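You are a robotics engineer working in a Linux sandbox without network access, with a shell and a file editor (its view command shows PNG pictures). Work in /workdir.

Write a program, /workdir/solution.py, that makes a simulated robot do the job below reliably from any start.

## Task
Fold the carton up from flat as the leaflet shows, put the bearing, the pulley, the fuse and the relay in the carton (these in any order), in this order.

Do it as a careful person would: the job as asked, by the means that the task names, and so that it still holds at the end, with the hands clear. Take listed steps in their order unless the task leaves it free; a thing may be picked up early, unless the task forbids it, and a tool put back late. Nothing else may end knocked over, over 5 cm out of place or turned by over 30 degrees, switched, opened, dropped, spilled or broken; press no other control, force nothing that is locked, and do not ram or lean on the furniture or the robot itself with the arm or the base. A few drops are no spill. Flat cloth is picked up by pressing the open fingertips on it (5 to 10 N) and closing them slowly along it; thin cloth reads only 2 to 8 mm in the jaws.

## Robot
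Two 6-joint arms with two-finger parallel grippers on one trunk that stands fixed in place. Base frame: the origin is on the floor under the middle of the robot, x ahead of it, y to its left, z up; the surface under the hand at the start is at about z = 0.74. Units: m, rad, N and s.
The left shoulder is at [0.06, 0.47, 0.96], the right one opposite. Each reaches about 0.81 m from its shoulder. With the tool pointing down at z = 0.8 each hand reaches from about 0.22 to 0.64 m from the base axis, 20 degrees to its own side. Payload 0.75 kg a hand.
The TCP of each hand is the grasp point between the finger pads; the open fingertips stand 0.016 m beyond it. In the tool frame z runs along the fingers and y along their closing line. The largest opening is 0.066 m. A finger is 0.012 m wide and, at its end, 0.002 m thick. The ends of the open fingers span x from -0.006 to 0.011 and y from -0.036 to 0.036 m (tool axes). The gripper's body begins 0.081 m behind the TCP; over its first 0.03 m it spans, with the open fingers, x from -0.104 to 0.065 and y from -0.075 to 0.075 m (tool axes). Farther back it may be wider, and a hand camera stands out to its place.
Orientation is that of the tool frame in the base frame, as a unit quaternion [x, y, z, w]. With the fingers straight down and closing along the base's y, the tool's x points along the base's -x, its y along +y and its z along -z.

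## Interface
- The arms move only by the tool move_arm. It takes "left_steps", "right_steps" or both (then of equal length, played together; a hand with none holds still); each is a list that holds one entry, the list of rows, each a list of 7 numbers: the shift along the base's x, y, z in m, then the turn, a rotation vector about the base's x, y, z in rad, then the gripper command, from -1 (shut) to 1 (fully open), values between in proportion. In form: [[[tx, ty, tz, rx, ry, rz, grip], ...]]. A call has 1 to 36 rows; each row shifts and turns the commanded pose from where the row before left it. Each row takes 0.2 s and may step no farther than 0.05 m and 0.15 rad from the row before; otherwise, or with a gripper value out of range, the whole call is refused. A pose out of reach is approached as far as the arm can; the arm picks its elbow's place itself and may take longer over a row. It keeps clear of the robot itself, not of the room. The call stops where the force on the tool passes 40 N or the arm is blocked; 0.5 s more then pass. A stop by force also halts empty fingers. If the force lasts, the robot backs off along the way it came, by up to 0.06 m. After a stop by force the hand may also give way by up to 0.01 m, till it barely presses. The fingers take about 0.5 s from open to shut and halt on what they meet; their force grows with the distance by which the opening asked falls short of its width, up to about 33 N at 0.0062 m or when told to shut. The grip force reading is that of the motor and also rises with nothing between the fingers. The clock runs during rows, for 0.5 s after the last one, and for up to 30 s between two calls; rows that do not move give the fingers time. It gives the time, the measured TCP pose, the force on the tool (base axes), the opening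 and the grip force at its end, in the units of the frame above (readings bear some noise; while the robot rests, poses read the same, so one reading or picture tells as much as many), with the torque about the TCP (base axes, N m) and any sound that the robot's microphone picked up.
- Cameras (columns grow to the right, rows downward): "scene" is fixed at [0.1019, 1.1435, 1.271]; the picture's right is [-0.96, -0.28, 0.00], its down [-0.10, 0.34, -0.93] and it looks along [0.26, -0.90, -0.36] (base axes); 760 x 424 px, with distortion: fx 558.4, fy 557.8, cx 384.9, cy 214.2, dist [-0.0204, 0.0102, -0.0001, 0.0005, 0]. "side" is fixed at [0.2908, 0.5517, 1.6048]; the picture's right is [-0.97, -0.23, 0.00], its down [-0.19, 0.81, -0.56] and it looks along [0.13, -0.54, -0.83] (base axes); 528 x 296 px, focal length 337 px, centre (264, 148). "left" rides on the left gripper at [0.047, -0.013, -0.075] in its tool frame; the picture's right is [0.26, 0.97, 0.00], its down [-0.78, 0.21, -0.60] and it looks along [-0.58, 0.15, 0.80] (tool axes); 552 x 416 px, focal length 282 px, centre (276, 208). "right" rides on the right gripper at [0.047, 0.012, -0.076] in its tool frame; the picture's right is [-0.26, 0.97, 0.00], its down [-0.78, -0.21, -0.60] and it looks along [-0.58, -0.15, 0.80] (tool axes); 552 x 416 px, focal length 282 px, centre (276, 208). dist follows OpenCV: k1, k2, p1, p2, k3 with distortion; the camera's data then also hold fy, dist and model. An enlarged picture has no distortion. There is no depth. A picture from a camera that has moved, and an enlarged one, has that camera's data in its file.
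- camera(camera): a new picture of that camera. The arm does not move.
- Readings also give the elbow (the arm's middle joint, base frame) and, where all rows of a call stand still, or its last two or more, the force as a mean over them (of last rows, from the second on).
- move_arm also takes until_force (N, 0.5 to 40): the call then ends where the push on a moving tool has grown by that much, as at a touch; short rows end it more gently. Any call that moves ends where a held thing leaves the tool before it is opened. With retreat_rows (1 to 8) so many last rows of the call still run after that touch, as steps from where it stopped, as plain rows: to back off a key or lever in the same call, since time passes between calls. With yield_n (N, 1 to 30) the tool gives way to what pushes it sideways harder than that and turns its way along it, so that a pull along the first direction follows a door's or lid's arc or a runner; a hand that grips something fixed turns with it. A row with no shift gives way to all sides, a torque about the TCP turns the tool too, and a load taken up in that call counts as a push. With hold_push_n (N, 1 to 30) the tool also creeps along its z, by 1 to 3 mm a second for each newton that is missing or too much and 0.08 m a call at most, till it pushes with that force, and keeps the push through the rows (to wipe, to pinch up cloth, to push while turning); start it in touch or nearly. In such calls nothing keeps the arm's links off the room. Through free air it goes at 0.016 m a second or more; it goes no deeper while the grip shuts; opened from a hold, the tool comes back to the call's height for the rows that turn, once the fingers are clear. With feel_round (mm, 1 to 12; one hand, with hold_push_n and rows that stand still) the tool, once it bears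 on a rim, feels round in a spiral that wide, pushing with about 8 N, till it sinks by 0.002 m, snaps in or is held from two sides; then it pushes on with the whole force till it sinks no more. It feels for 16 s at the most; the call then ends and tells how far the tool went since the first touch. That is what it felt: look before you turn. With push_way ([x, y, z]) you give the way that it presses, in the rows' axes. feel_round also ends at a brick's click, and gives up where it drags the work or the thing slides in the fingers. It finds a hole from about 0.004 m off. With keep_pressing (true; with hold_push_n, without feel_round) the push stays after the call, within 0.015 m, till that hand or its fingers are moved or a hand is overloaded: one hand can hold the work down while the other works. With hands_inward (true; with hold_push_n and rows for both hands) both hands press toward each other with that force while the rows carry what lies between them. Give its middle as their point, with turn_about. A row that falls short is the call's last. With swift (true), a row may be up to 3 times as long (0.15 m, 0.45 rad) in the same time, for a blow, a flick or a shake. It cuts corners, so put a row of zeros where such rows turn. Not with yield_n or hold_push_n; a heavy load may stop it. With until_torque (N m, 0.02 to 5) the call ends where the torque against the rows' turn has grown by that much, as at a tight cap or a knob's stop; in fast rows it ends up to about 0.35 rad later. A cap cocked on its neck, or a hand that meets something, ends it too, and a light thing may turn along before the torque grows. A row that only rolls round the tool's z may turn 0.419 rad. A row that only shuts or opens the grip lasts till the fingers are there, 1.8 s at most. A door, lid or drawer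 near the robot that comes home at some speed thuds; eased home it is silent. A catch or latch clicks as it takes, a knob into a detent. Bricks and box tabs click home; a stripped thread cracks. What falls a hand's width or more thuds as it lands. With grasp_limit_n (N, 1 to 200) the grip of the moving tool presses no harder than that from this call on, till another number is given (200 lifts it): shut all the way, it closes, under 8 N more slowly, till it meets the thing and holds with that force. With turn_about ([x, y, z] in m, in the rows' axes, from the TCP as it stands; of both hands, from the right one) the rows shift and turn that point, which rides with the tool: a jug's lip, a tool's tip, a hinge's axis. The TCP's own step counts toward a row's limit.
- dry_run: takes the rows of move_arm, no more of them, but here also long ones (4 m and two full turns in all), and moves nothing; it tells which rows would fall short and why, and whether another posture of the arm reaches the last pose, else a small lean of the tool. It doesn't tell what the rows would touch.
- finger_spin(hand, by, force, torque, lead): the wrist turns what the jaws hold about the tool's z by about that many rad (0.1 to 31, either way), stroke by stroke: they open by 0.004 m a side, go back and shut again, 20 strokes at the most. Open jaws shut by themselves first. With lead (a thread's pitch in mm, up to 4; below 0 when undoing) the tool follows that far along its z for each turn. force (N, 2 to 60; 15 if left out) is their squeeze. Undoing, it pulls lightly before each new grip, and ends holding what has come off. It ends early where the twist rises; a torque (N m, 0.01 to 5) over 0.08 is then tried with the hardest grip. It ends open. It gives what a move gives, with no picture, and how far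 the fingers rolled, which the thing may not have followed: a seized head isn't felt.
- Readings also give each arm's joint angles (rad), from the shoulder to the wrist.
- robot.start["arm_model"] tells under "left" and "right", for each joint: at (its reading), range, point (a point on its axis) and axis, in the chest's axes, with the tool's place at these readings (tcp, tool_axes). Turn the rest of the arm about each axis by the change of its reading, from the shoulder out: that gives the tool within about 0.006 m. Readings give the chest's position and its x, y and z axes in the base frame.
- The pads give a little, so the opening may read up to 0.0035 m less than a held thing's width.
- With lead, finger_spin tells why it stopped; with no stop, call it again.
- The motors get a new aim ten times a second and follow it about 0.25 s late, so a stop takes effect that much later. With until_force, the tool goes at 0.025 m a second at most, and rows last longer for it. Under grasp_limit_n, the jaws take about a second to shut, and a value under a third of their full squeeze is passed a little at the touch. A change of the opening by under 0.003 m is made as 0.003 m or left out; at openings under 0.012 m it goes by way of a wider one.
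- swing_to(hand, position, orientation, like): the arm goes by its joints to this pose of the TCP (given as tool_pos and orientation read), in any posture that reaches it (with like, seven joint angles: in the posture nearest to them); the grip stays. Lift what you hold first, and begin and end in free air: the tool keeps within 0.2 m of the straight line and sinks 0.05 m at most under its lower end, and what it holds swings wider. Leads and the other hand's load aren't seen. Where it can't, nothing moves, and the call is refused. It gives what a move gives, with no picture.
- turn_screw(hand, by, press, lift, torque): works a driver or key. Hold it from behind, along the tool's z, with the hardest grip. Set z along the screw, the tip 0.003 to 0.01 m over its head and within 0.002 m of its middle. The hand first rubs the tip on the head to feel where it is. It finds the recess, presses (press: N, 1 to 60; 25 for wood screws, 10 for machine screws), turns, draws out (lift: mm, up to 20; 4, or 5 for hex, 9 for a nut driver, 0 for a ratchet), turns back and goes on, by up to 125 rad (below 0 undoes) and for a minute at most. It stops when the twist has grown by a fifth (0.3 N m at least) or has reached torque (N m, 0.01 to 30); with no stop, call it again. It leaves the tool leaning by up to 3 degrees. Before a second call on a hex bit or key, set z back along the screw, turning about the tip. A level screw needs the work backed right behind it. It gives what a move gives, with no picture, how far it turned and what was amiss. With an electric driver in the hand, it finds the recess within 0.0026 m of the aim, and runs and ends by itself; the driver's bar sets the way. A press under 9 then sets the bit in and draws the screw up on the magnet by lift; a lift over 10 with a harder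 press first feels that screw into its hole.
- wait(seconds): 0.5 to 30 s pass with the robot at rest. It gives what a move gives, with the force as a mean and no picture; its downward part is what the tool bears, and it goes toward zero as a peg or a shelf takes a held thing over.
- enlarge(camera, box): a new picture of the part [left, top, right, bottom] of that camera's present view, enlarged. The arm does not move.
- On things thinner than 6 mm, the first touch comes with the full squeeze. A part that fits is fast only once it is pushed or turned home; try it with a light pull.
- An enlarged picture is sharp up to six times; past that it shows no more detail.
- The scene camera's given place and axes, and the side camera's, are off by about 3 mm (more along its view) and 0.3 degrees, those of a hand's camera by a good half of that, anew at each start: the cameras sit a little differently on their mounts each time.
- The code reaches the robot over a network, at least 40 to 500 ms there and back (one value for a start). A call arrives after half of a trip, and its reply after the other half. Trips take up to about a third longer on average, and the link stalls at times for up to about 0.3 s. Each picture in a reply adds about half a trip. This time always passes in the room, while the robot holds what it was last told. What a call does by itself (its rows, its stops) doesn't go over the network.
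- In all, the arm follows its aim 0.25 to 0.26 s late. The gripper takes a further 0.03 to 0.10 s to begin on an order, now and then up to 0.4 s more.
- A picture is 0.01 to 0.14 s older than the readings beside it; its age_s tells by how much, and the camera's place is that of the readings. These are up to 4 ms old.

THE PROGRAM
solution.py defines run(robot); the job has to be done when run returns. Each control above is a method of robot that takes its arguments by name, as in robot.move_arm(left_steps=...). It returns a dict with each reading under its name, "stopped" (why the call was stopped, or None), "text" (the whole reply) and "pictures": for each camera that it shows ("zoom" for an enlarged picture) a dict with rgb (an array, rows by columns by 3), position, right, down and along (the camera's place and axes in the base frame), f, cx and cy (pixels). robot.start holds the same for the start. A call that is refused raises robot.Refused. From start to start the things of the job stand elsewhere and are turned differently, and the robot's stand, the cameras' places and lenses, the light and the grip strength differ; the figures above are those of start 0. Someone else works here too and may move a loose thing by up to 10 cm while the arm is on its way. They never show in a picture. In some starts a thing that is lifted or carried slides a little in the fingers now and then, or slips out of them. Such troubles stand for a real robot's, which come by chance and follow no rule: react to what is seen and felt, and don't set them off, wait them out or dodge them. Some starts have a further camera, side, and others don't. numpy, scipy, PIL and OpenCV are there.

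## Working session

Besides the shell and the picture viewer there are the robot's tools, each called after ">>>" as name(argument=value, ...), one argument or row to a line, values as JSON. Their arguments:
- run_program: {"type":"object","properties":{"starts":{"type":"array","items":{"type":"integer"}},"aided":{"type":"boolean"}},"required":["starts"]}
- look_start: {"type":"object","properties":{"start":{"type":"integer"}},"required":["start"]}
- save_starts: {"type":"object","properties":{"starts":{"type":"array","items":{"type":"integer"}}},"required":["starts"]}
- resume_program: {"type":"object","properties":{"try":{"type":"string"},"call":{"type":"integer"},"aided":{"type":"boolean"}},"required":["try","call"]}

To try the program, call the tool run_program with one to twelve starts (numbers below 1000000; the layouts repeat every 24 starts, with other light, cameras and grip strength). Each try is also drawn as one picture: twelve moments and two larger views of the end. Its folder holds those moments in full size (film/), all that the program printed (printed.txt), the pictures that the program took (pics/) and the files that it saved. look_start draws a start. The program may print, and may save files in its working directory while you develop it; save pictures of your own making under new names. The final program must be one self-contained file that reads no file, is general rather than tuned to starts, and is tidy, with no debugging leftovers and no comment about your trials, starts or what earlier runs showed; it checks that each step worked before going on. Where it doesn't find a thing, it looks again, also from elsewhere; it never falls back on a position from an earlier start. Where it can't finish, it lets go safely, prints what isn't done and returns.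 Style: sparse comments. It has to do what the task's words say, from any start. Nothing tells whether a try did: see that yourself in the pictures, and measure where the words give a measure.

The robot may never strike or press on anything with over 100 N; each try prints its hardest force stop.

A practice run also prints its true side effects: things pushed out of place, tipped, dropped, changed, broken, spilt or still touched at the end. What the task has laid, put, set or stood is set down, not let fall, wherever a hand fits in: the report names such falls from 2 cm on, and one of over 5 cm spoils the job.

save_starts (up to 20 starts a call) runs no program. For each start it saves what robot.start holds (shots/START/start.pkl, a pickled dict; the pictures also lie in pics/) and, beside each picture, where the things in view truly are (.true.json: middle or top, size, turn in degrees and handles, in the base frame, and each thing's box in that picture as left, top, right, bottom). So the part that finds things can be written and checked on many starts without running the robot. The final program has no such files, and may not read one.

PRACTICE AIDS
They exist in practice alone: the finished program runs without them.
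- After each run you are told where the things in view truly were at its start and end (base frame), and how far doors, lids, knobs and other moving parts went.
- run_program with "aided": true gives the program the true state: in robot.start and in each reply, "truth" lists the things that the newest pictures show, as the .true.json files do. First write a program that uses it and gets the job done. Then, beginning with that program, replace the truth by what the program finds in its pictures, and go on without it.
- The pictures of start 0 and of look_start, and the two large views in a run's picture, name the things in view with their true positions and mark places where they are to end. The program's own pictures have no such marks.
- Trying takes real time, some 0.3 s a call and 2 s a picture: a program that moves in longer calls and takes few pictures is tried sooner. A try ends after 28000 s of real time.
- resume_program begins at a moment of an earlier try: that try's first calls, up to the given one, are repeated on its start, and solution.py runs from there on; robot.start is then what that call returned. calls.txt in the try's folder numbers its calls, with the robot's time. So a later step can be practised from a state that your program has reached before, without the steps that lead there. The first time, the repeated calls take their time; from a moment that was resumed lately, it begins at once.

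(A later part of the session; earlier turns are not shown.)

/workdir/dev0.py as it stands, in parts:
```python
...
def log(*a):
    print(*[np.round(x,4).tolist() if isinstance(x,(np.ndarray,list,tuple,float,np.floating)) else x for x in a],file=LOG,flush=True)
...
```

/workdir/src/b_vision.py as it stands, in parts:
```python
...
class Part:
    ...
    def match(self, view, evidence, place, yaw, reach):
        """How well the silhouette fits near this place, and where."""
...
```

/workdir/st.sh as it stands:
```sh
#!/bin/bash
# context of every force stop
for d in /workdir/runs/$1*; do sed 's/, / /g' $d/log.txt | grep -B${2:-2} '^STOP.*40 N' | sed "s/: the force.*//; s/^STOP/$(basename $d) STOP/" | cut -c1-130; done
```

>>> run_program(
  starts=[6,11,12,13,14,16],
  aided=true,
)

```text
start 6: the program ran to its end; ended at 709 s after 443 calls; force stops 0; side effects: none; picture: runs/061_start6/film.png
truly, at the start (base frame, m): carton middle [0.473, 0.042, 0.741], turned -106.0 degrees; bearing middle [0.63, 0.31, 0.75], turned 70.0 degrees; carton inside top [0.477, 0.041, 0.743], turned -106.0 degrees; pulley middle [0.53, 0.348, 0.755], turned -167.0 degrees; fuse middle [0.344, -0.254, 0.754], turned -55.0 degrees; relay middle [0.433, -0.323, 0.756], turned 77.0 degrees; carton front wall middle [0.371, 0.071, 0.741], turned to 0.0 degrees (shut 90.0, open 0.0); carton left front ear middle [0.413, 0.214, 0.741], turned to 0.0 degrees (shut 90.0, open 0.0); carton right front ear middle [0.332, -0.073, 0.741], turned to 0.0 degrees (shut 90.0, open 0.0); carton left outer wall middle [0.513, 0.184, 0.741], turned to 0.0 degrees (shut 90.0, open 0.0); carton left wall top middle [0.522, 0.215, 0.741], turned to 0.0 degrees (shut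 90.0, open 0.0); carton left inner wall middle [0.531, 0.246, 0.741], turned to 0.0 degrees (shut 90.0, open 0.0); carton right wall top middle [0.424, -0.131, 0.741], turned to 0.0 degrees (shut 90.0, open 0.0); carton right outer wall middle [0.433, -0.1, 0.741], turned to 0.0 degrees (shut 90.0, open 0.0); carton right inner wall middle [0.415, -0.162, 0.741], turned to 0.0 degrees (shut 90.0, open 0.0); carton back wall middle [0.575, 0.013, 0.741], turned to 0.0 degrees (shut 90.0, open 0.0)
truly, at the end (base frame, m): carton middle [0.409, -0.002, 0.741], turned -92.0 degrees; bearing middle [0.375, 0.055, 0.753], turned 83.0 degrees; carton inside top [0.413, -0.002, 0.743], turned -92.0 degrees; pulley middle [0.439, 0.055, 0.758], turned -165.0 degrees; fuse middle [0.407, -0.063, 0.757], turned -2.0 degrees; relay middle [0.415, -0.004, 0.759], turned -2.0 degrees; carton left wall top middle [0.414, 0.113, 0.799], turned to 92.3 degrees (shut 90.0, open 0.0); carton right wall top middle [0.405, -0.117, 0.799], turned to 92.6 degrees (shut 90.0, open 0.0); carton left outer wall middle [0.414, 0.117, 0.771], turned to 89.5 degrees (shut 90.0, open 0.0); carton right outer wall middle [0.405, -0.12, 0.771], turned to 89.5 degrees (shut 90.0, open 0.0); carton left inner wall middle [0.414, 0.11, 0.771], turned to 87.0 degrees (shut 90.0, open 0.0); carton left front ear middle [0.372, 0.115, 0.77], turned to 89.6 degrees (shut 90.0, open 0.0); carton right inner wall middle [0.405, -0.113, 0.771], turned to 86.6 degrees (shut 90.0, open 0.0); carton right back ear middle [0.447, -0.118, 0.77], turned to 89.6 degrees (shut 90.0, open 0.0); carton left back ear middle [0.456, 0.112, 0.77], turned to 89.6 degrees (shut 90.0, open 0.0); carton right front ear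 middle [0.363, -0.115, 0.77], turned to 89.6 degrees (shut 90.0, open 0.0)
truly, parts that move: carton front wall turns from 90 (shut) to 0 (open) degrees: 0 at the start, 0 to 161.2 on the way, 89.3 at the end; carton left front ear turns from 90 (shut) to 0 (open) degrees: 0 at the start, -78.2 to 90 on the way, 89.6 at the end; carton right front ear turns from 90 (shut) to 0 (open) degrees: 0 at the start, -78.2 to 90 on the way, 89.6 at the end; carton left outer wall turns from 90 (shut) to 0 (open) degrees: 0 at the start, -0.1 to 90.5 on the way, 89.5 at the end; carton left wall top turns from 90 (shut) to 0 (open) degrees: 0 at the start, 0 to 99.6 on the way, 92.3 at the end; carton left inner wall turns from 90 (shut) to 0 (open) degrees: 0 at the start, 0 to 107.6 on the way, 87 at the end; carton right wall top turns from 90 (shut) to 0 (open) degrees: 0 at the start, 0 to 99.8 on the way, 92.6 at the end; carton right outer wall turns from 90 (shut) to 0 (open) degrees: 0 at the start, -2.4 to 90.5 on the way, 89.5 at the end
The carton is folded and holds all four parts.

start 11: the program ran to its end; ended at 739 s after 411 calls; force stops 0; side effects: none; picture: runs/061_start11/film.png
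truly, at the start (base frame, m): carton middle [0.491, -0.047, 0.741], turned 97.0 degrees; bearing middle [0.455, 0.407, 0.75], turned 85.0 degrees; carton inside top [0.487, -0.048, 0.743], turned 97.0 degrees; pulley middle [0.501, 0.31, 0.755], turned 110.0 degrees; fuse middle [0.485, -0.372, 0.754], turned 13.0 degrees; relay middle [0.371, -0.32, 0.756], turned -169.0 degrees; carton right back ear middle [0.37, 0.089, 0.741], turned to 0.0 degrees (shut 90.0, open 0.0); carton right wall top middle [0.47, 0.131, 0.741], turned to 0.0 degrees (shut 90.0, open 0.0); carton right inner wall middle [0.466, 0.163, 0.741], turned to 0.0 degrees (shut 90.0, open 0.0); carton right outer wall middle [0.474, 0.099, 0.741], turned to 0.0 degrees (shut 90.0, open 0.0); carton back wall middle [0.386, -0.06, 0.741], turned to 0.0 degrees (shut 90.0, open 0.0); carton left back ear middle [0.405, -0.208, 0.741], turned to 0.0 degrees (shut 90.0, open 0.0); carton right front ear middle [0.577, 0.114, 0.741], turned to 0.0 degrees (shut 90.0, open 0.0); carton left outer wall middle [0.509, -0.194, 0.741], turned to 0.0 degrees (shut 90.0, open 0.0); carton front wall middle [0.596, -0.035, 0.741], turned to 0.0 degrees (shut 90.0, open 0.0); carton left wall top middle [0.512, -0.226, 0.741], turned to 0.0 degrees (shut 90.0, open 0.0)
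truly, at the end (base frame, m): carton middle [0.402, 0.008, 0.741], turned 90.0 degrees; bearing middle [0.364, 0.066, 0.753], turned 95.0 degrees; carton inside top [0.398, 0.008, 0.743], turned 90.0 degrees; pulley middle [0.429, 0.067, 0.758], turned 116.0 degrees; fuse middle [0.396, -0.056, 0.757], turned 0.0 degrees; relay middle [0.392, 0.019, 0.759], turned 174.0 degrees; carton left wall top middle [0.403, -0.107, 0.799], turned to 92.0 degrees (shut 90.0, open 0.0); carton right wall top middle [0.401, 0.123, 0.799], turned to 91.9 degrees (shut 90.0, open 0.0); carton left outer wall middle [0.403, -0.111, 0.771], turned to 89.5 degrees (shut 90.0, open 0.0); carton right outer wall middle [0.401, 0.126, 0.771], turned to 89.5 degrees (shut 90.0, open 0.0); carton left inner wall middle [0.403, -0.104, 0.771], turned to 87.3 degrees (shut 90.0, open 0.0); carton left back ear middle [0.361, -0.108, 0.77], turned to 89.6 degrees (shut 90.0, open 0.0); carton left front ear middle [0.445, -0.107, 0.77], turned to 89.6 degrees (shut 90.0, open 0.0); carton right inner wall middle [0.401, 0.119, 0.771], turned to 87.4 degrees (shut 90.0, open 0.0); carton right back ear middle [0.359, 0.123, 0.77], turned to 89.6 degrees (shut 90.0, open 0.0); carton right front ear middle [0.443, 0.123, 0.77], turned to 89.6 degrees (shut 90.0, open 0.0)
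truly, parts that move: carton right back ear turns from 90 (shut) to 0 (open) degrees: 0 at the start, -78.2 to 90 on the way, 89.6 at the end; carton right wall top turns from 90 (shut) to 0 (open) degrees: 0 at the start, 0 to 99 on the way, 91.9 at the end; carton right inner wall turns from 90 (shut) to 0 (open) degrees: 0 at the start, -0.2 to 110.3 on the way, 87.4 at the end; carton right outer wall turns from 90 (shut) to 0 (open) degrees: 0 at the start, -0.2 to 90.5 on the way, 89.5 at the end; carton back wall turns from 90 (shut) to 0 (open) degrees: 0 at the start, 0 to 161.2 on the way, 89.3 at the end; carton left back ear turns from 90 (shut) to 0 (open) degrees: 0 at the start, -78.2 to 90 on the way, 89.6 at the end; carton right front ear turns from 90 (shut) to 0 (open) degrees: 0 at the start, -66.6 to 90 on the way, 89.6 at the end; carton left outer wall turns from 90 (shut) to 0 (open) degrees: 0 at the start, -2.8 to 90.5 on the way, 89.5 at the end
The carton is folded and holds all four parts.

start 12: the program ran to its end; ended at 675 s after 404 calls; force stops 0; side effects: none; picture: runs/061_start12/film.png
truly, at the start (base frame, m): carton middle [0.468, 0.051, 0.741], turned 79.0 degrees; bearing middle [0.398, 0.307, 0.75], turned 19.0 degrees; carton inside top [0.464, 0.051, 0.743], turned 79.0 degrees; pulley middle [0.521, 0.33, 0.755], turned 36.0 degrees; fuse middle [0.457, -0.393, 0.754], turned 30.0 degrees; relay middle [0.584, -0.355, 0.756], turned -92.0 degrees; carton right back ear middle [0.393, 0.217, 0.741], turned to 0.0 degrees (shut 90.0, open 0.0); carton right outer wall middle [0.496, 0.196, 0.741], turned to 0.0 degrees (shut 90.0, open 0.0); carton back wall middle [0.364, 0.07, 0.741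], turned to 0.0 degrees (shut 90.0, open 0.0); carton right wall top middle [0.502, 0.227, 0.741], turned to 0.0 degrees (shut 90.0, open 0.0); carton right inner wall middle [0.508, 0.259, 0.741], turned to 0.0 degrees (shut 90.0, open 0.0); carton left back ear middle [0.338, -0.077, 0.741], turned to 0.0 degrees (shut 90.0, open 0.0); carton left inner wall middle [0.429, -0.157, 0.741], turned to 0.0 degrees (shut 90.0, open 0.0); carton left wall top middle [0.434, -0.126, 0.741], turned to 0.0 degrees (shut 90.0, open 0.0); carton left outer wall middle [0.44, -0.094, 0.741], turned to 0.0 degrees (shut 90.0, open 0.0); carton right front ear middle [0.598, 0.178, 0.741], turned to 0.0 degrees (shut 90.0, open 0.0)
truly, at the end (base frame, m): carton middle [0.408, -0.008, 0.741], turned 90.0 degrees; bearing middle [0.371, 0.048, 0.753], turned 28.0 degrees; carton inside top [0.404, -0.008, 0.743], turned 90.0 degrees; pulley middle [0.437, 0.047, 0.758], turned 43.0 degrees; fuse middle [0.403, -0.067, 0.757], turned 0.0 degrees; relay middle [0.396, -0.008, 0.759], turned 179.0 degrees; carton left wall top middle [0.408, -0.123, 0.799], turned to 93.0 degrees (shut 90.0, open 0.0); carton right wall top middle [0.408, 0.107, 0.799], turned to 92.4 degrees (shut 90.0, open 0.0); carton left outer wall middle [0.408, -0.127, 0.771], turned to 89.5 degrees (shut 90.0, open 0.0); carton right outer wall middle [0.408, 0.111, 0.771], turned to 89.5 degrees (shut 90.0, open 0.0); carton left inner wall middle [0.408, -0.119, 0.771], turned to 86.3 degrees (shut 90.0, open 0.0); carton right inner wall middle [0.408, 0.103, 0.771], turned to 86.9 degrees (shut 90.0, open 0.0); carton left back ear middle [0.365, -0.123, 0.77], turned to 89.6 degrees (shut 90.0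, open 0.0); carton left front ear middle [0.45, -0.123, 0.77], turned to 89.6 degrees (shut 90.0, open 0.0); carton right back ear middle [0.366, 0.107, 0.77], turned to 89.6 degrees (shut 90.0, open 0.0); carton right front ear middle [0.45, 0.107, 0.77], turned to 89.6 degrees (shut 90.0, open 0.0)
truly, parts that move: carton right back ear turns from 90 (shut) to 0 (open) degrees: 0 at the start, -76.9 to 90 on the way, 89.6 at the end; carton right outer wall turns from 90 (shut) to 0 (open) degrees: 0 at the start, -0.1 to 90.5 on the way, 89.5 at the end; carton back wall turns from 90 (shut) to 0 (open) degrees: 0 at the start, 0 to 160.8 on the way, 89.3 at the end; carton right wall top turns from 90 (shut) to 0 (open) degrees: 0 at the start, 0 to 98.6 on the way, 92.4 at the end; carton right inner wall turns from 90 (shut) to 0 (open) degrees: 0 at the start, -0.1 to 109.9 on the way, 86.9 at the end; carton left back ear turns from 90 (shut) to 0 (open) degrees: 0 at the start, -76.9 to 90 on the way, 89.6 at the end; carton left inner wall turns from 90 (shut) to 0 (open) degrees: 0 at the start, 0 to 110.4 on the way, 86.3 at the end; carton left wall top turns from 90 (shut) to 0 (open) degrees: 0 at the start, 0 to 98.8 on the way, 93 at the end
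The carton is folded and holds all four parts.

start 13: the program ran to its end; ended at 954 s after 473 calls; force stops 1, the hardest at 40 N; side effects: none; picture: runs/061_start13/film.png
truly, at the start (base frame, m): carton middle [0.489, 0.0, 0.741], turned -98.0 degrees; bearing middle [0.47, 0.335, 0.75], turned -13.0 degrees; carton inside top [0.493, 0.0, 0.743], turned -98.0 degrees; pulley middle [0.365, 0.371, 0.755], turned -135.0 degrees; fuse middle [0.446, -0.34, 0.754], turned 72.0 degrees; relay middle [0.439, -0.469, 0.756], turned -129.0 degrees; carton right front ear middle [0.366, -0.134, 0.741], turned to 0.0 degrees (shut 90.0, open 0.0); carton left front ear middle [0.405, 0.162, 0.741], turned to 0.0 degrees (shut 90.0, open 0.0); carton front wall middle [0.384, 0.014, 0.741], turned to 0.0 degrees (shut 90.0, open 0.0); carton right wall top middle [0.465, -0.178, 0.741], turned to 0.0 degrees (shut 90.0, open 0.0); carton right inner wall middle [0.461, -0.21, 0.741], turned to 0.0 degrees (shut 90.0, open 0.0); carton right outer wall middle [0.469, -0.146, 0.741], turned to 0.0 degrees (shut 90.0, open 0.0); carton left outer wall middle [0.508, 0.146, 0.741], turned to 0.0 degrees (shut 90.0, open 0.0); carton left wall top middle [0.513, 0.178, 0.741], turned to 0.0 degrees (shut 90.0, open 0.0); carton left inner wall middle [0.517, 0.21, 0.741], turned to 0.0 degrees (shut 90.0, open 0.0); carton right back ear middle [0.572, -0.162, 0.741], turned to 0.0 degrees (shut 90.0, open 0.0)
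truly, at the end (base frame, m): carton middle [0.418, -0.014, 0.741], turned -90.0 degrees; bearing middle [0.467, 0.42, 0.75], turned -13.0 degrees; carton inside top [0.422, -0.014, 0.743], turned -90.0 degrees; pulley middle [0.365, 0.371, 0.755], turned -135.0 degrees; fuse middle [0.555, -0.433, 0.754], turned 71.0 degrees; relay middle [0.439, -0.469, 0.756], turned -129.0 degrees; carton left inner wall middle [0.419, 0.194, 0.76], turned to -0.1 degrees (shut 90.0, open 0.0); carton right inner wall middle [0.417, -0.225, 0.743], turned to 0.6 degrees (shut 90.0, open 0.0); carton right wall top middle [0.417, -0.193, 0.742], turned to 0.4 degrees (shut 90.0, open 0.0); carton left wall top middle [0.419, 0.166, 0.744], turned to 29.3 degrees (shut 90.0, open 0.0); carton right outer wall middle [0.417, -0.161, 0.742], turned to 0.8 degrees (shut 90.0, open 0.0); carton right front ear middle [0.373, -0.135, 0.771], turned to 79.2 degrees (shut 90.0, open 0.0); carton left front ear middle [0.34, 0.136, 0.769], turned to -0.7 degrees (shut 90.0, open 0.0); carton right back ear middle [0.463, -0.135, 0.773], turned to 79.9 degrees (shut 90.0, open 0.0); carton left outer wall middle [0.418, 0.134, 0.742], turned to 0.4 degrees (shut 90.0, open 0.0); carton left back ear middle [0.464, 0.109, 0.773], turned to 76.9 degrees (shut 90.0, open 0.0)
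truly, parts that move: carton right front ear turns from 90 (shut) to 0 (open) degrees: 0 at the start, -78.8 to 80.2 on the way, 79.2 at the end; carton left front ear turns from 90 (shut) to 0 (open) degrees: 0 at the start, -78.8 to 4.8 on the way, -0.7 at the end; carton front wall turns from 90 (shut) to 0 (open) degrees: 0 at the start, 0 to 161.3 on the way, 87.6 at the end; carton right wall top turns from 90 (shut) to 0 (open) degrees: 0 at the start, 0 to 1.3 on the way, 0.4 at the end; carton right inner wall turns from 90 (shut) to 0 (open) degrees: 0 at the start, 0 to 1.2 on the way, 0.6 at the end; carton right outer wall turns from 90 (shut) to 0 (open) degrees: 0 at the start, -2 to 7 on the way, 0.8 at the end; carton left outer wall turns from 90 (shut) to 0 (open) degrees: 0 at the start, -0.1 to 3.4 on the way, 0.4 at the end; carton left wall top turns from 90 (shut) to 0 (open) degrees: 0 at the start, 0 to 59.5 on the way, 29.3 at the end
Trying to raise the front wall: stopped in row 1 (right hand): the force on the tool passed its limit at 40 N (the readings are from after the stop).
Trying to fold the left ears in: an ear still stands out.
Trying to roll the left end over: the end wall stays down.
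Trying to roll the left end over: the end wall stays down.
Trying to roll the left end over: the end wall stays down.
Trying to roll the left end over: the end wall stays down.
Trying to roll the left end over: the end wall stays down.
Not done: roll the left end over; roll the right end over; put the bearing in the carton; put the pulley in the carton; put the relay in the carton; put the fuse in the carton

start 14: the program ran to its end; ended at 671 s after 405 calls; force stops 0; side effects: none; picture: runs/061_start14/film.png
truly, at the start (base frame, m): carton middle [0.358, 0.002, 0.741], turned -83.0 degrees; bearing middle [0.275, 0.403, 0.75], turned -161.0 degrees; carton inside top [0.362, 0.002, 0.743], turned -83.0 degrees; pulley middle [0.426, 0.307, 0.755], turned 19.0 degrees; fuse middle [0.378, -0.387, 0.754], turned 106.0 degrees; relay middle [0.332, -0.285, 0.756], turned -116.0 degrees; carton left outer wall middle [0.341, 0.148, 0.741], turned to 0.0 degrees (shut 90.0, open 0.0); carton left back ear middle [0.445, 0.162, 0.741], turned to 0.0 degrees (shut 90.0, open 0.0); carton left wall top middle [0.338, 0.181, 0.741], turned to 0.0 degrees (shut 90.0, open 0.0); carton left inner wall middle [0.334, 0.212, 0.741], turned to 0.0 degrees (shut 90.0, open 0.0); carton back wall middle [0.463, 0.014, 0.741], turned to 0.0 degrees (shut 90.0, open 0.0); carton left front ear middle [0.238, 0.139, 0.741], turned to 0.0 degrees (shut 90.0, open 0.0); carton right outer wall middle [0.375, -0.145, 0.741], turned to 0.0 degrees (shut 90.0, open 0.0); carton right wall top middle [0.379, -0.177, 0.741], turned to 0.0 degrees (shut 90.0, open 0.0); carton right front ear middle [0.272, -0.159, 0.741], turned to 0.0 degrees (shut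 90.0, open 0.0); carton front wall middle [0.253, -0.01, 0.741], turned to 0.0 degrees (shut 90.0, open 0.0)
truly, at the end (base frame, m): carton middle [0.4, 0.011, 0.741], turned -88.0 degrees; bearing middle [0.364, 0.068, 0.753], turned -142.0 degrees; carton inside top [0.404, 0.011, 0.743], turned -88.0 degrees; pulley middle [0.427, 0.07, 0.758], turned 39.0 degrees; fuse middle [0.396, -0.048, 0.757], turned -177.0 degrees; relay middle [0.39, 0.013, 0.759], turned -178.0 degrees; carton right wall top middle [0.404, -0.104, 0.799], turned to 92.7 degrees (shut 90.0, open 0.0); carton left wall top middle [0.396, 0.126, 0.799], turned to 91.8 degrees (shut 90.0, open 0.0); carton right outer wall middle [0.404, -0.107, 0.771], turned to 89.5 degrees (shut 90.0, open 0.0); carton left outer wall middle [0.396, 0.13, 0.771], turned to 89.5 degrees (shut 90.0, open 0.0); carton right inner wall middle [0.404, -0.1, 0.771], turned to 86.6 degrees (shut 90.0, open 0.0); carton right front ear middle [0.362, -0.105, 0.77], turned to 89.6 degrees (shut 90.0, open 0.0); carton left inner wall middle [0.396, 0.122, 0.771], turned to 87.5 degrees (shut 90.0, open 0.0); carton right back ear middle [0.447, -0.102, 0.77], turned to 89.6 degrees (shut 90.0, open 0.0); carton left back ear middle [0.438, 0.128, 0.77], turned to 89.6 degrees (shut 90.0, open 0.0); carton left front ear middle [0.353, 0.125, 0.77], turned to 89.6 degrees (shut 90.0, open 0.0)
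truly, parts that move: carton left outer wall turns from 90 (shut) to 0 (open) degrees: 0 at the start, -0.1 to 90.5 on the way, 89.5 at the end; carton left back ear turns from 90 (shut) to 0 (open) degrees: 0 at the start, -65.9 to 90 on the way, 89.6 at the end; carton left wall top turns from 90 (shut) to 0 (open) degrees: 0 at the start, 0 to 99.6 on the way, 91.8 at the end; carton left inner wall turns from 90 (shut) to 0 (open) degrees: 0 at the start, -0.2 to 112.7 on the way, 87.5 at the end; carton back wall turns from 90 (shut) to 0 (open) degrees: 0 at the start, 0 to 159.5 on the way, 89.3 at the end; carton left front ear turns from 90 (shut) to 0 (open) degrees: 0 at the start, -77.3 to 90 on the way, 89.6 at the end; carton right outer wall turns from 90 (shut) to 0 (open) degrees: 0 at the start, -2.6 to 90.5 on the way, 89.5 at the end; carton right wall top turns from 90 (shut) to 0 (open) degrees: 0 at the start, 0 to 99.5 on the way, 92.7 at the end
Trying to put the pulley in the carton: the jaws missed the pulley.
The carton is folded and holds all four parts.

start 16: the program ran to its end; ended at 894 s after 478 calls; force stops 0; side effects: none; picture: runs/061_start16/film.png
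truly, at the start (base frame, m): carton middle [0.431, 0.1, 0.741], turned -120.0 degrees; bearing middle [0.498, 0.453, 0.75], turned -119.0 degrees; carton inside top [0.434, 0.098, 0.743], turned -120.0 degrees; pulley middle [0.584, 0.335, 0.755], turned -167.0 degrees; fuse middle [0.329, -0.322, 0.754], turned 123.0 degrees; relay middle [0.521, -0.263, 0.756], turned -21.0 degrees; carton right inner wall middle [0.325, -0.083, 0.741], turned to 0.0 degrees (shut 90.0, open 0.0); carton right wall top middle [0.341, -0.056, 0.741], turned to 0.0 degrees (shut 90.0, open 0.0); carton right outer wall middle [0.357, -0.027, 0.741], turned to 0.0 degrees (shut 90.0, open 0.0); carton right back ear middle [0.446, -0.081, 0.741], turned to 0.0 degrees (shut 90.0, open 0.0); carton right front ear middle [0.266, 0.023, 0.741], turned to 0.0 degrees (shut 90.0, open 0.0); carton front wall middle [0.339, 0.153, 0.741], turned to 0.0 degrees (shut 90.0, open 0.0); carton back wall middle [0.522, 0.047, 0.741], turned to 0.0 degrees (shut 90.0, open 0.0); carton left front ear middle [0.415, 0.282, 0.741], turned to 0.0 degrees (shut 90.0, open 0.0); carton left outer wall middle [0.505, 0.228, 0.741], turned to 0.0 degrees (shut 90.0, open 0.0); carton left wall top middle [0.521, 0.256, 0.741], turned to 0.0 degrees (shut 90.0, open 0.0)
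truly, at the end (base frame, m): carton middle [0.412, -0.001, 0.741], turned -93.0 degrees; bearing middle [0.384, 0.057, 0.753], turned -140.0 degrees; carton inside top [0.416, -0.001, 0.743], turned -93.0 degrees; pulley middle [0.449, 0.053, 0.758], turned -161.0 degrees; fuse middle [0.404, -0.059, 0.757], turned 176.0 degrees; relay middle [0.414, 0.004, 0.76], turned 0.0 degrees; carton right wall top middle [0.405, -0.116, 0.799], turned to 92.5 degrees (shut 90.0, open 0.0); carton left wall top middle [0.418, 0.114, 0.799], turned to 92.2 degrees (shut 90.0, open 0.0); carton right outer wall middle [0.405, -0.119, 0.771], turned to 89.5 degrees (shut 90.0, open 0.0); carton right inner wall middle [0.406, -0.112, 0.771], turned to 86.8 degrees (shut 90.0, open 0.0); carton left outer wall middle [0.418, 0.118, 0.771], turned to 89.5 degrees (shut 90.0, open 0.0); carton right back ear middle [0.448, -0.118, 0.77], turned to 89.6 degrees (shut 90.0, open 0.0); carton right front ear middle [0.363, -0.113, 0.77], turned to 89.6 degrees (shut 90.0, open 0.0); carton left inner wall middle [0.418, 0.11, 0.771], turned to 87.1 degrees (shut 90.0, open 0.0); carton left front ear middle [0.376, 0.116, 0.77], turned to 89.6 degrees (shut 90.0, open 0.0); carton left back ear middle [0.46, 0.112, 0.77], turned to 89.6 degrees (shut 90.0, open 0.0)
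truly, parts that move: carton right inner wall turns from 90 (shut) to 0 (open) degrees: 0 at the start, 0 to 112.3 on the way, 86.8 at the end; carton right wall top turns from 90 (shut) to 0 (open) degrees: 0 at the start, 0 to 99 on the way, 92.5 at the end; carton right outer wall turns from 90 (shut) to 0 (open) degrees: 0 at the start, -1.9 to 90.5 on the way, 89.5 at the end; carton right back ear turns from 90 (shut) to 0 (open) degrees: 0 at the start, -74.6 to 90 on the way, 89.6 at the end; carton right front ear turns from 90 (shut) to 0 (open) degrees: 0 at the start, -78.8 to 90 on the way, 89.6 at the end; carton front wall turns from 90 (shut) to 0 (open) degrees: 0 at the start, 0 to 161.5 on the way, 89.3 at the end; carton back wall turns from 90 (shut) to 0 (open) degrees: 0 at the start, 0 to 159.9 on the way, 89.3 at the end; carton left front ear turns from 90 (shut) to 0 (open) degrees: 0 at the start, -78.8 to 90 on the way, 89.6 at the end
Trying to roll the left end over: the end sprang open.
Trying to put the bearing in the carton: the jaws missed the bearing.
Trying to put the relay in the carton: stopped in row 5 (right hand): the held thing left the tool.
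The carton is folded and holds all four parts.
```

```bash
cd /workdir
./st.sh 061 3; sed 's/, / /g' runs/061_start13/log.txt | awk '/^==.*fold the left/{p=1} /^==.*fold the right/{p=0} p' | cut -c1-150; echo; sed 's/, / /g' runs/061_start16/log.txt | grep -B16 'sprang' | cut -c1-130
```

```text
    [-40 -34 25] at [-36 -38 17] w44 [-8 -7 23] 14 fw=160 lfe=-74 rfe=-74
    [-40 -33 23] at [-36 -37 17] w44 [-9 -10 27] 12 fw=161 lfe=-77 rfe=-77
    [-40 -32 20] at [-36 -37 16] w45 [-14 -16 33] 15 lfe=-79 rfe=-79
061_start13 STOP 129 stopped in row 1 (right hand)
== 222 fold the left ears in
222 look lr [391 -3] -0.1 z1.5 q0.94 n501 lfe=-40 lbe=-33 fw=93 bw=92 | c=[392 -7] -1 bw=93 fw=93 lbe=-34 lfe=-42 rbe=-38 rfe=-42
222 look lr [391 -3] -0.1 z1.5 q0.94 n500 | c=[392 -7] -1 
  press r z3.2 F[0 0 15] r0.47
227 look l [392 -2] -0.2 z0.8 q0.96 n244 | c=[393 -6] -1 
    [85 -84 43] at [85 -78 46] w0 [13 -10 -4] 16 fw=84 lfe=-40 rfe=-43
    [85 -54 43] at [86 -54 43] w0 [-6 6 2] 15 
230 push_wall left -1 74.269  | 
    [144 -35 36] at [144 -35 37] w0 [7 -7 -5] 16 bw=92 fw=93 lfe=5 rfe=-42
232 fold_ear left -1  | 
    [85 82 43] at [91 87 44] w0 [-10 8 2] 18 
    [85 54 43] at [84 54 44] w0 [11 -9 -5] 18 
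235 push_wall left 1 76.6968  | 
    [144 35 36] at [144 35 37] w0 [9 -6 -4] 18 
237 fold_ear left 1  | 
240 look lr [418 -19] -9.7 z0.9 q0.92 n509 lfe=81 lbe=-29 | c=[419 -23] -10 bw=92 fw=93 lbe=-34 lfe=5 rbe=-38 rfe=-42
PRINT Trying to fold the left ears in: an ear still stands out.
245 look lr [418 -20] -9.8 z1.5 q0.94 n429 lfe=83 lbe=-33 fw=93 bw=91 | c=[419 -23] -10 bw=92 fw=93 lbe=-34 lfe=5 rbe=-38 rfe=-42
245 look lr [418 -20] -9.8 z1.5 q0.94 n429 | c=[419 -23] -10 
  press l z4.1 F[-5 4 20] r0.42 r z3.1 F[-1 -2 16] r0.40
253 look lr [392 -2] -1.4 z1.4 q0.93 n459 | c=[393 -6] -2 
  press r z3.0 F[0 -1 19] r0.48
258 look l [393 -1] -1.4 z0.9 q0.90 n222 | c=[394 -5] -2 
    [85 81 43] at [88 82 45] w0 [-14 10 6] 16 bw=83 fw=92 lfe=-5 rbe=-41
    [85 54 43] at [85 56 43] w0 [11 -9 -4] 17 bw=84
261 push_wall left 1 77.7913  | 
    [144 35 36] at [144 36 36] w0 [10 -6 -4] 16 bw=87 lbe=78 lfe=-4
263 fold_ear left 1  | 
266 look lr [396 -2] -3.4 z1.1 q0.92 n435 lfe=85 lbe=83 | c=[397 -6] -4 bw=87 fw=92 lbe=78 lfe=-4 rbe=-39 rfe=-42

    [85 76 43] at [89 81 47] w0 [16 -8 -3] 18 bw=92 lbe=88 low=36
    [85 100 43] at [86 99 42] w0 [-12 8 2] 16 
269 push_wall left 1 100  | 
    [100 0 86] at [99 0 86] w66 [-9 5 4] 19 lbe=90 lfe=90 liw=18 low=90 lwt=25
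    [79 0 70] at [80 2 72] w54 [-5 7 4] 18 liw=31 lwt=45
    [77 0 53] at [79 2 51] w49 [-6 4 4] 18 bw=91 fw=91 liw=34 low=89 lwt=76
    [75 0 35] at [75 -3 31] w49 [-6 6 4] 18 liw=39 lwt=91
    [87 0 16] at [87 -2 17] w34 [-4 5 4] 17 liw=51 low=90 lwt=99
    rock [114 21] lean 7 w9.3 [6 -3 3] liw=114 lwt=66
  TXT 277 heard: click click
    rock [114 20] lean -4 w8.7 [-10 12 12] liw=101 lwt=80
    rock [114 19] lean -8 w9.6 [-11 15 12] liw=100
    rock [111 14] lean -9 w32.5 [-2 3 1] liw=99
    rock [111 18] lean -0 w32.5 [9 -9 -5] 
280 roll_end left  | 
283 look lr [407 -3] -3.2 z-0.7 q0.94 n449 low=70 lwt=97 liw=44 | c=[408 -1] -4 bw=91 fw=91 lbe=90 lfe=90 liw=99 low=90 lwt=80 rbe
PRINT Trying to roll the left end over: the end sprang open.
```

```bash
cd /workdir && cat > ow.sh <<'EOF'
#!/bin/bash
for d in /workdir/runs/$1*; do echo -n "$(basename $d): "; sed 's/, / /g' $d/log.txt | awk '/^    \[(-40|80) /{ if (match($0,/[fb]w=[0-9]+/)) {a=substr($0,RSTART+3,RLENGTH-3)+0} else a=last; last=a; h=$7; sub(/\]/,"",h); fz=$11; sub(/\]/,"",fz); if (a>=145) printf "%d(h%s F%s) ",a,h,fz; else if ($2 ~ /100/ && $3 ~ /48/) printf "-> %d | ",a }'; echo; done
EOF
chmod +x ow.sh; ./ow.sh 061; ./ow.sh 058; ./ow.sh 055
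```

```text
061_start11: 145(h25 F21) 149(h23 F26) 159(h17 F22) 160(h17 F26) 161(h16 F31) -> 92 | 147(h30 F14) 151(h27 F29) 160(h21 F27) 160(h20 F29) 160(h20 F31) -> 93 | 
061_start12: 148(h21 F28) 154(h18 F28) 160(h15 F27) 161(h15 F30) -> 90 | 146(h29 F12) 150(h26 F27) 159(h20 F24) 160(h20 F28) 160(h19 F30) -> 92 | 
061_start13: 147(h25 F22) 152(h22 F24) 160(h17 F23) 161(h17 F27) 161(h16 F33) 161(h51 F-4) 156(h16 F14) 160(h13 F21) 161(h13 F27) -> 94 | 148(h27 F23) 159(h20 F22) 159(h20 F24) 159(h20 F26) 159(h20 F29) -> 93 | 
061_start14: 146(h26 F23) 151(h23 F26) 160(h18 F25) 161(h17 F29) -> 89 | 147(h28 F24) 153(h25 F24) 159(h20 F23) 160(h20 F26) 160(h20 F30) -> 91 | 
061_start16: 147(h26 F23) 154(h22 F22) 160(h18 F24) 161(h17 F27) 162(h17 F34) -> 93 | 149(h27 F28) 159(h19 F23) 160(h19 F28) 160(h19 F29) -> 92 | 
061_start6: 145(h25 F20) 149(h23 F26) 159(h17 F25) 161(h16 F28) 161(h16 F31) -> 91 | 145(h30 F11) 149(h27 F26) 159(h20 F23) 160(h20 F26) 160(h20 F30) -> 91 | 
058_start1: 147(h27 F24) 158(h20 F23) 161(h18 F30) -> 88 | 147(h28 F24) 159(h20 F23) -> 86 | 
058_start10: 147(h28 F26) 157(h22 F24) 148(h30 F26) 160(h21 F24) -> 83 | 
058_start2: 149(h27 F25) 161(h19 F25) 150(h26 F20) 160(h20 F22) -> 88 | 
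058_start6: 146(h26 F24) 148(h28 F27) 160(h20 F29) -> 85 | 
058_start7: 146(h25 F24) 157(h18 F24) 161(h16 F28) -> 86 | 149(h27 F23) 159(h19 F24) -> 84 | 
058_start9: 146(h27 F23) 157(h21 F22) 161(h18 F30) -> 88 | 148(h28 F26) 160(h20 F25) -> 86 | 
055_start0: 147(h23 F26) 161(h15 F25) 150(h26 F22) 159(h20 F22) -> 86 | 
055_start15: 147(h23 F26) 155(h19 F25) 161(h16 F26) -> 86 | 150(h25 F26) 158(h20 F27) -> 84 | 
055_start21: 145(h24 F24) 152(h21 F27) 161(h16 F28) -> 85 | 149(h25 F22) 159(h19 F22) -> 84 | 
055_start3: 147(h23 F22) 160(h16 F22) 161(h15 F26) -> 88 | 152(h25 F21) 159(h20 F24) -> 87 | 
055_start5: 147(h24 F26) 157(h19 F25) 161(h17 F26) -> 87 | 150(h26 F21) 159(h20 F24) -> 85 | 
055_start8: 147(h24 F24) 154(h20 F25) 161(h16 F27) -> 85 | 150(h25 F24) 159(h19 F25) -> 84 | 
```

```bash
cd /workdir; wc -l src/*
```

```text
  208 src/a_base.py
  368 src/b_vision.py
  145 src/c_robot.py
   83 src/d_bench.py
  326 src/e_fold.py
  178 src/f_parts.py
   24 src/g_run.py
 1332 total
```

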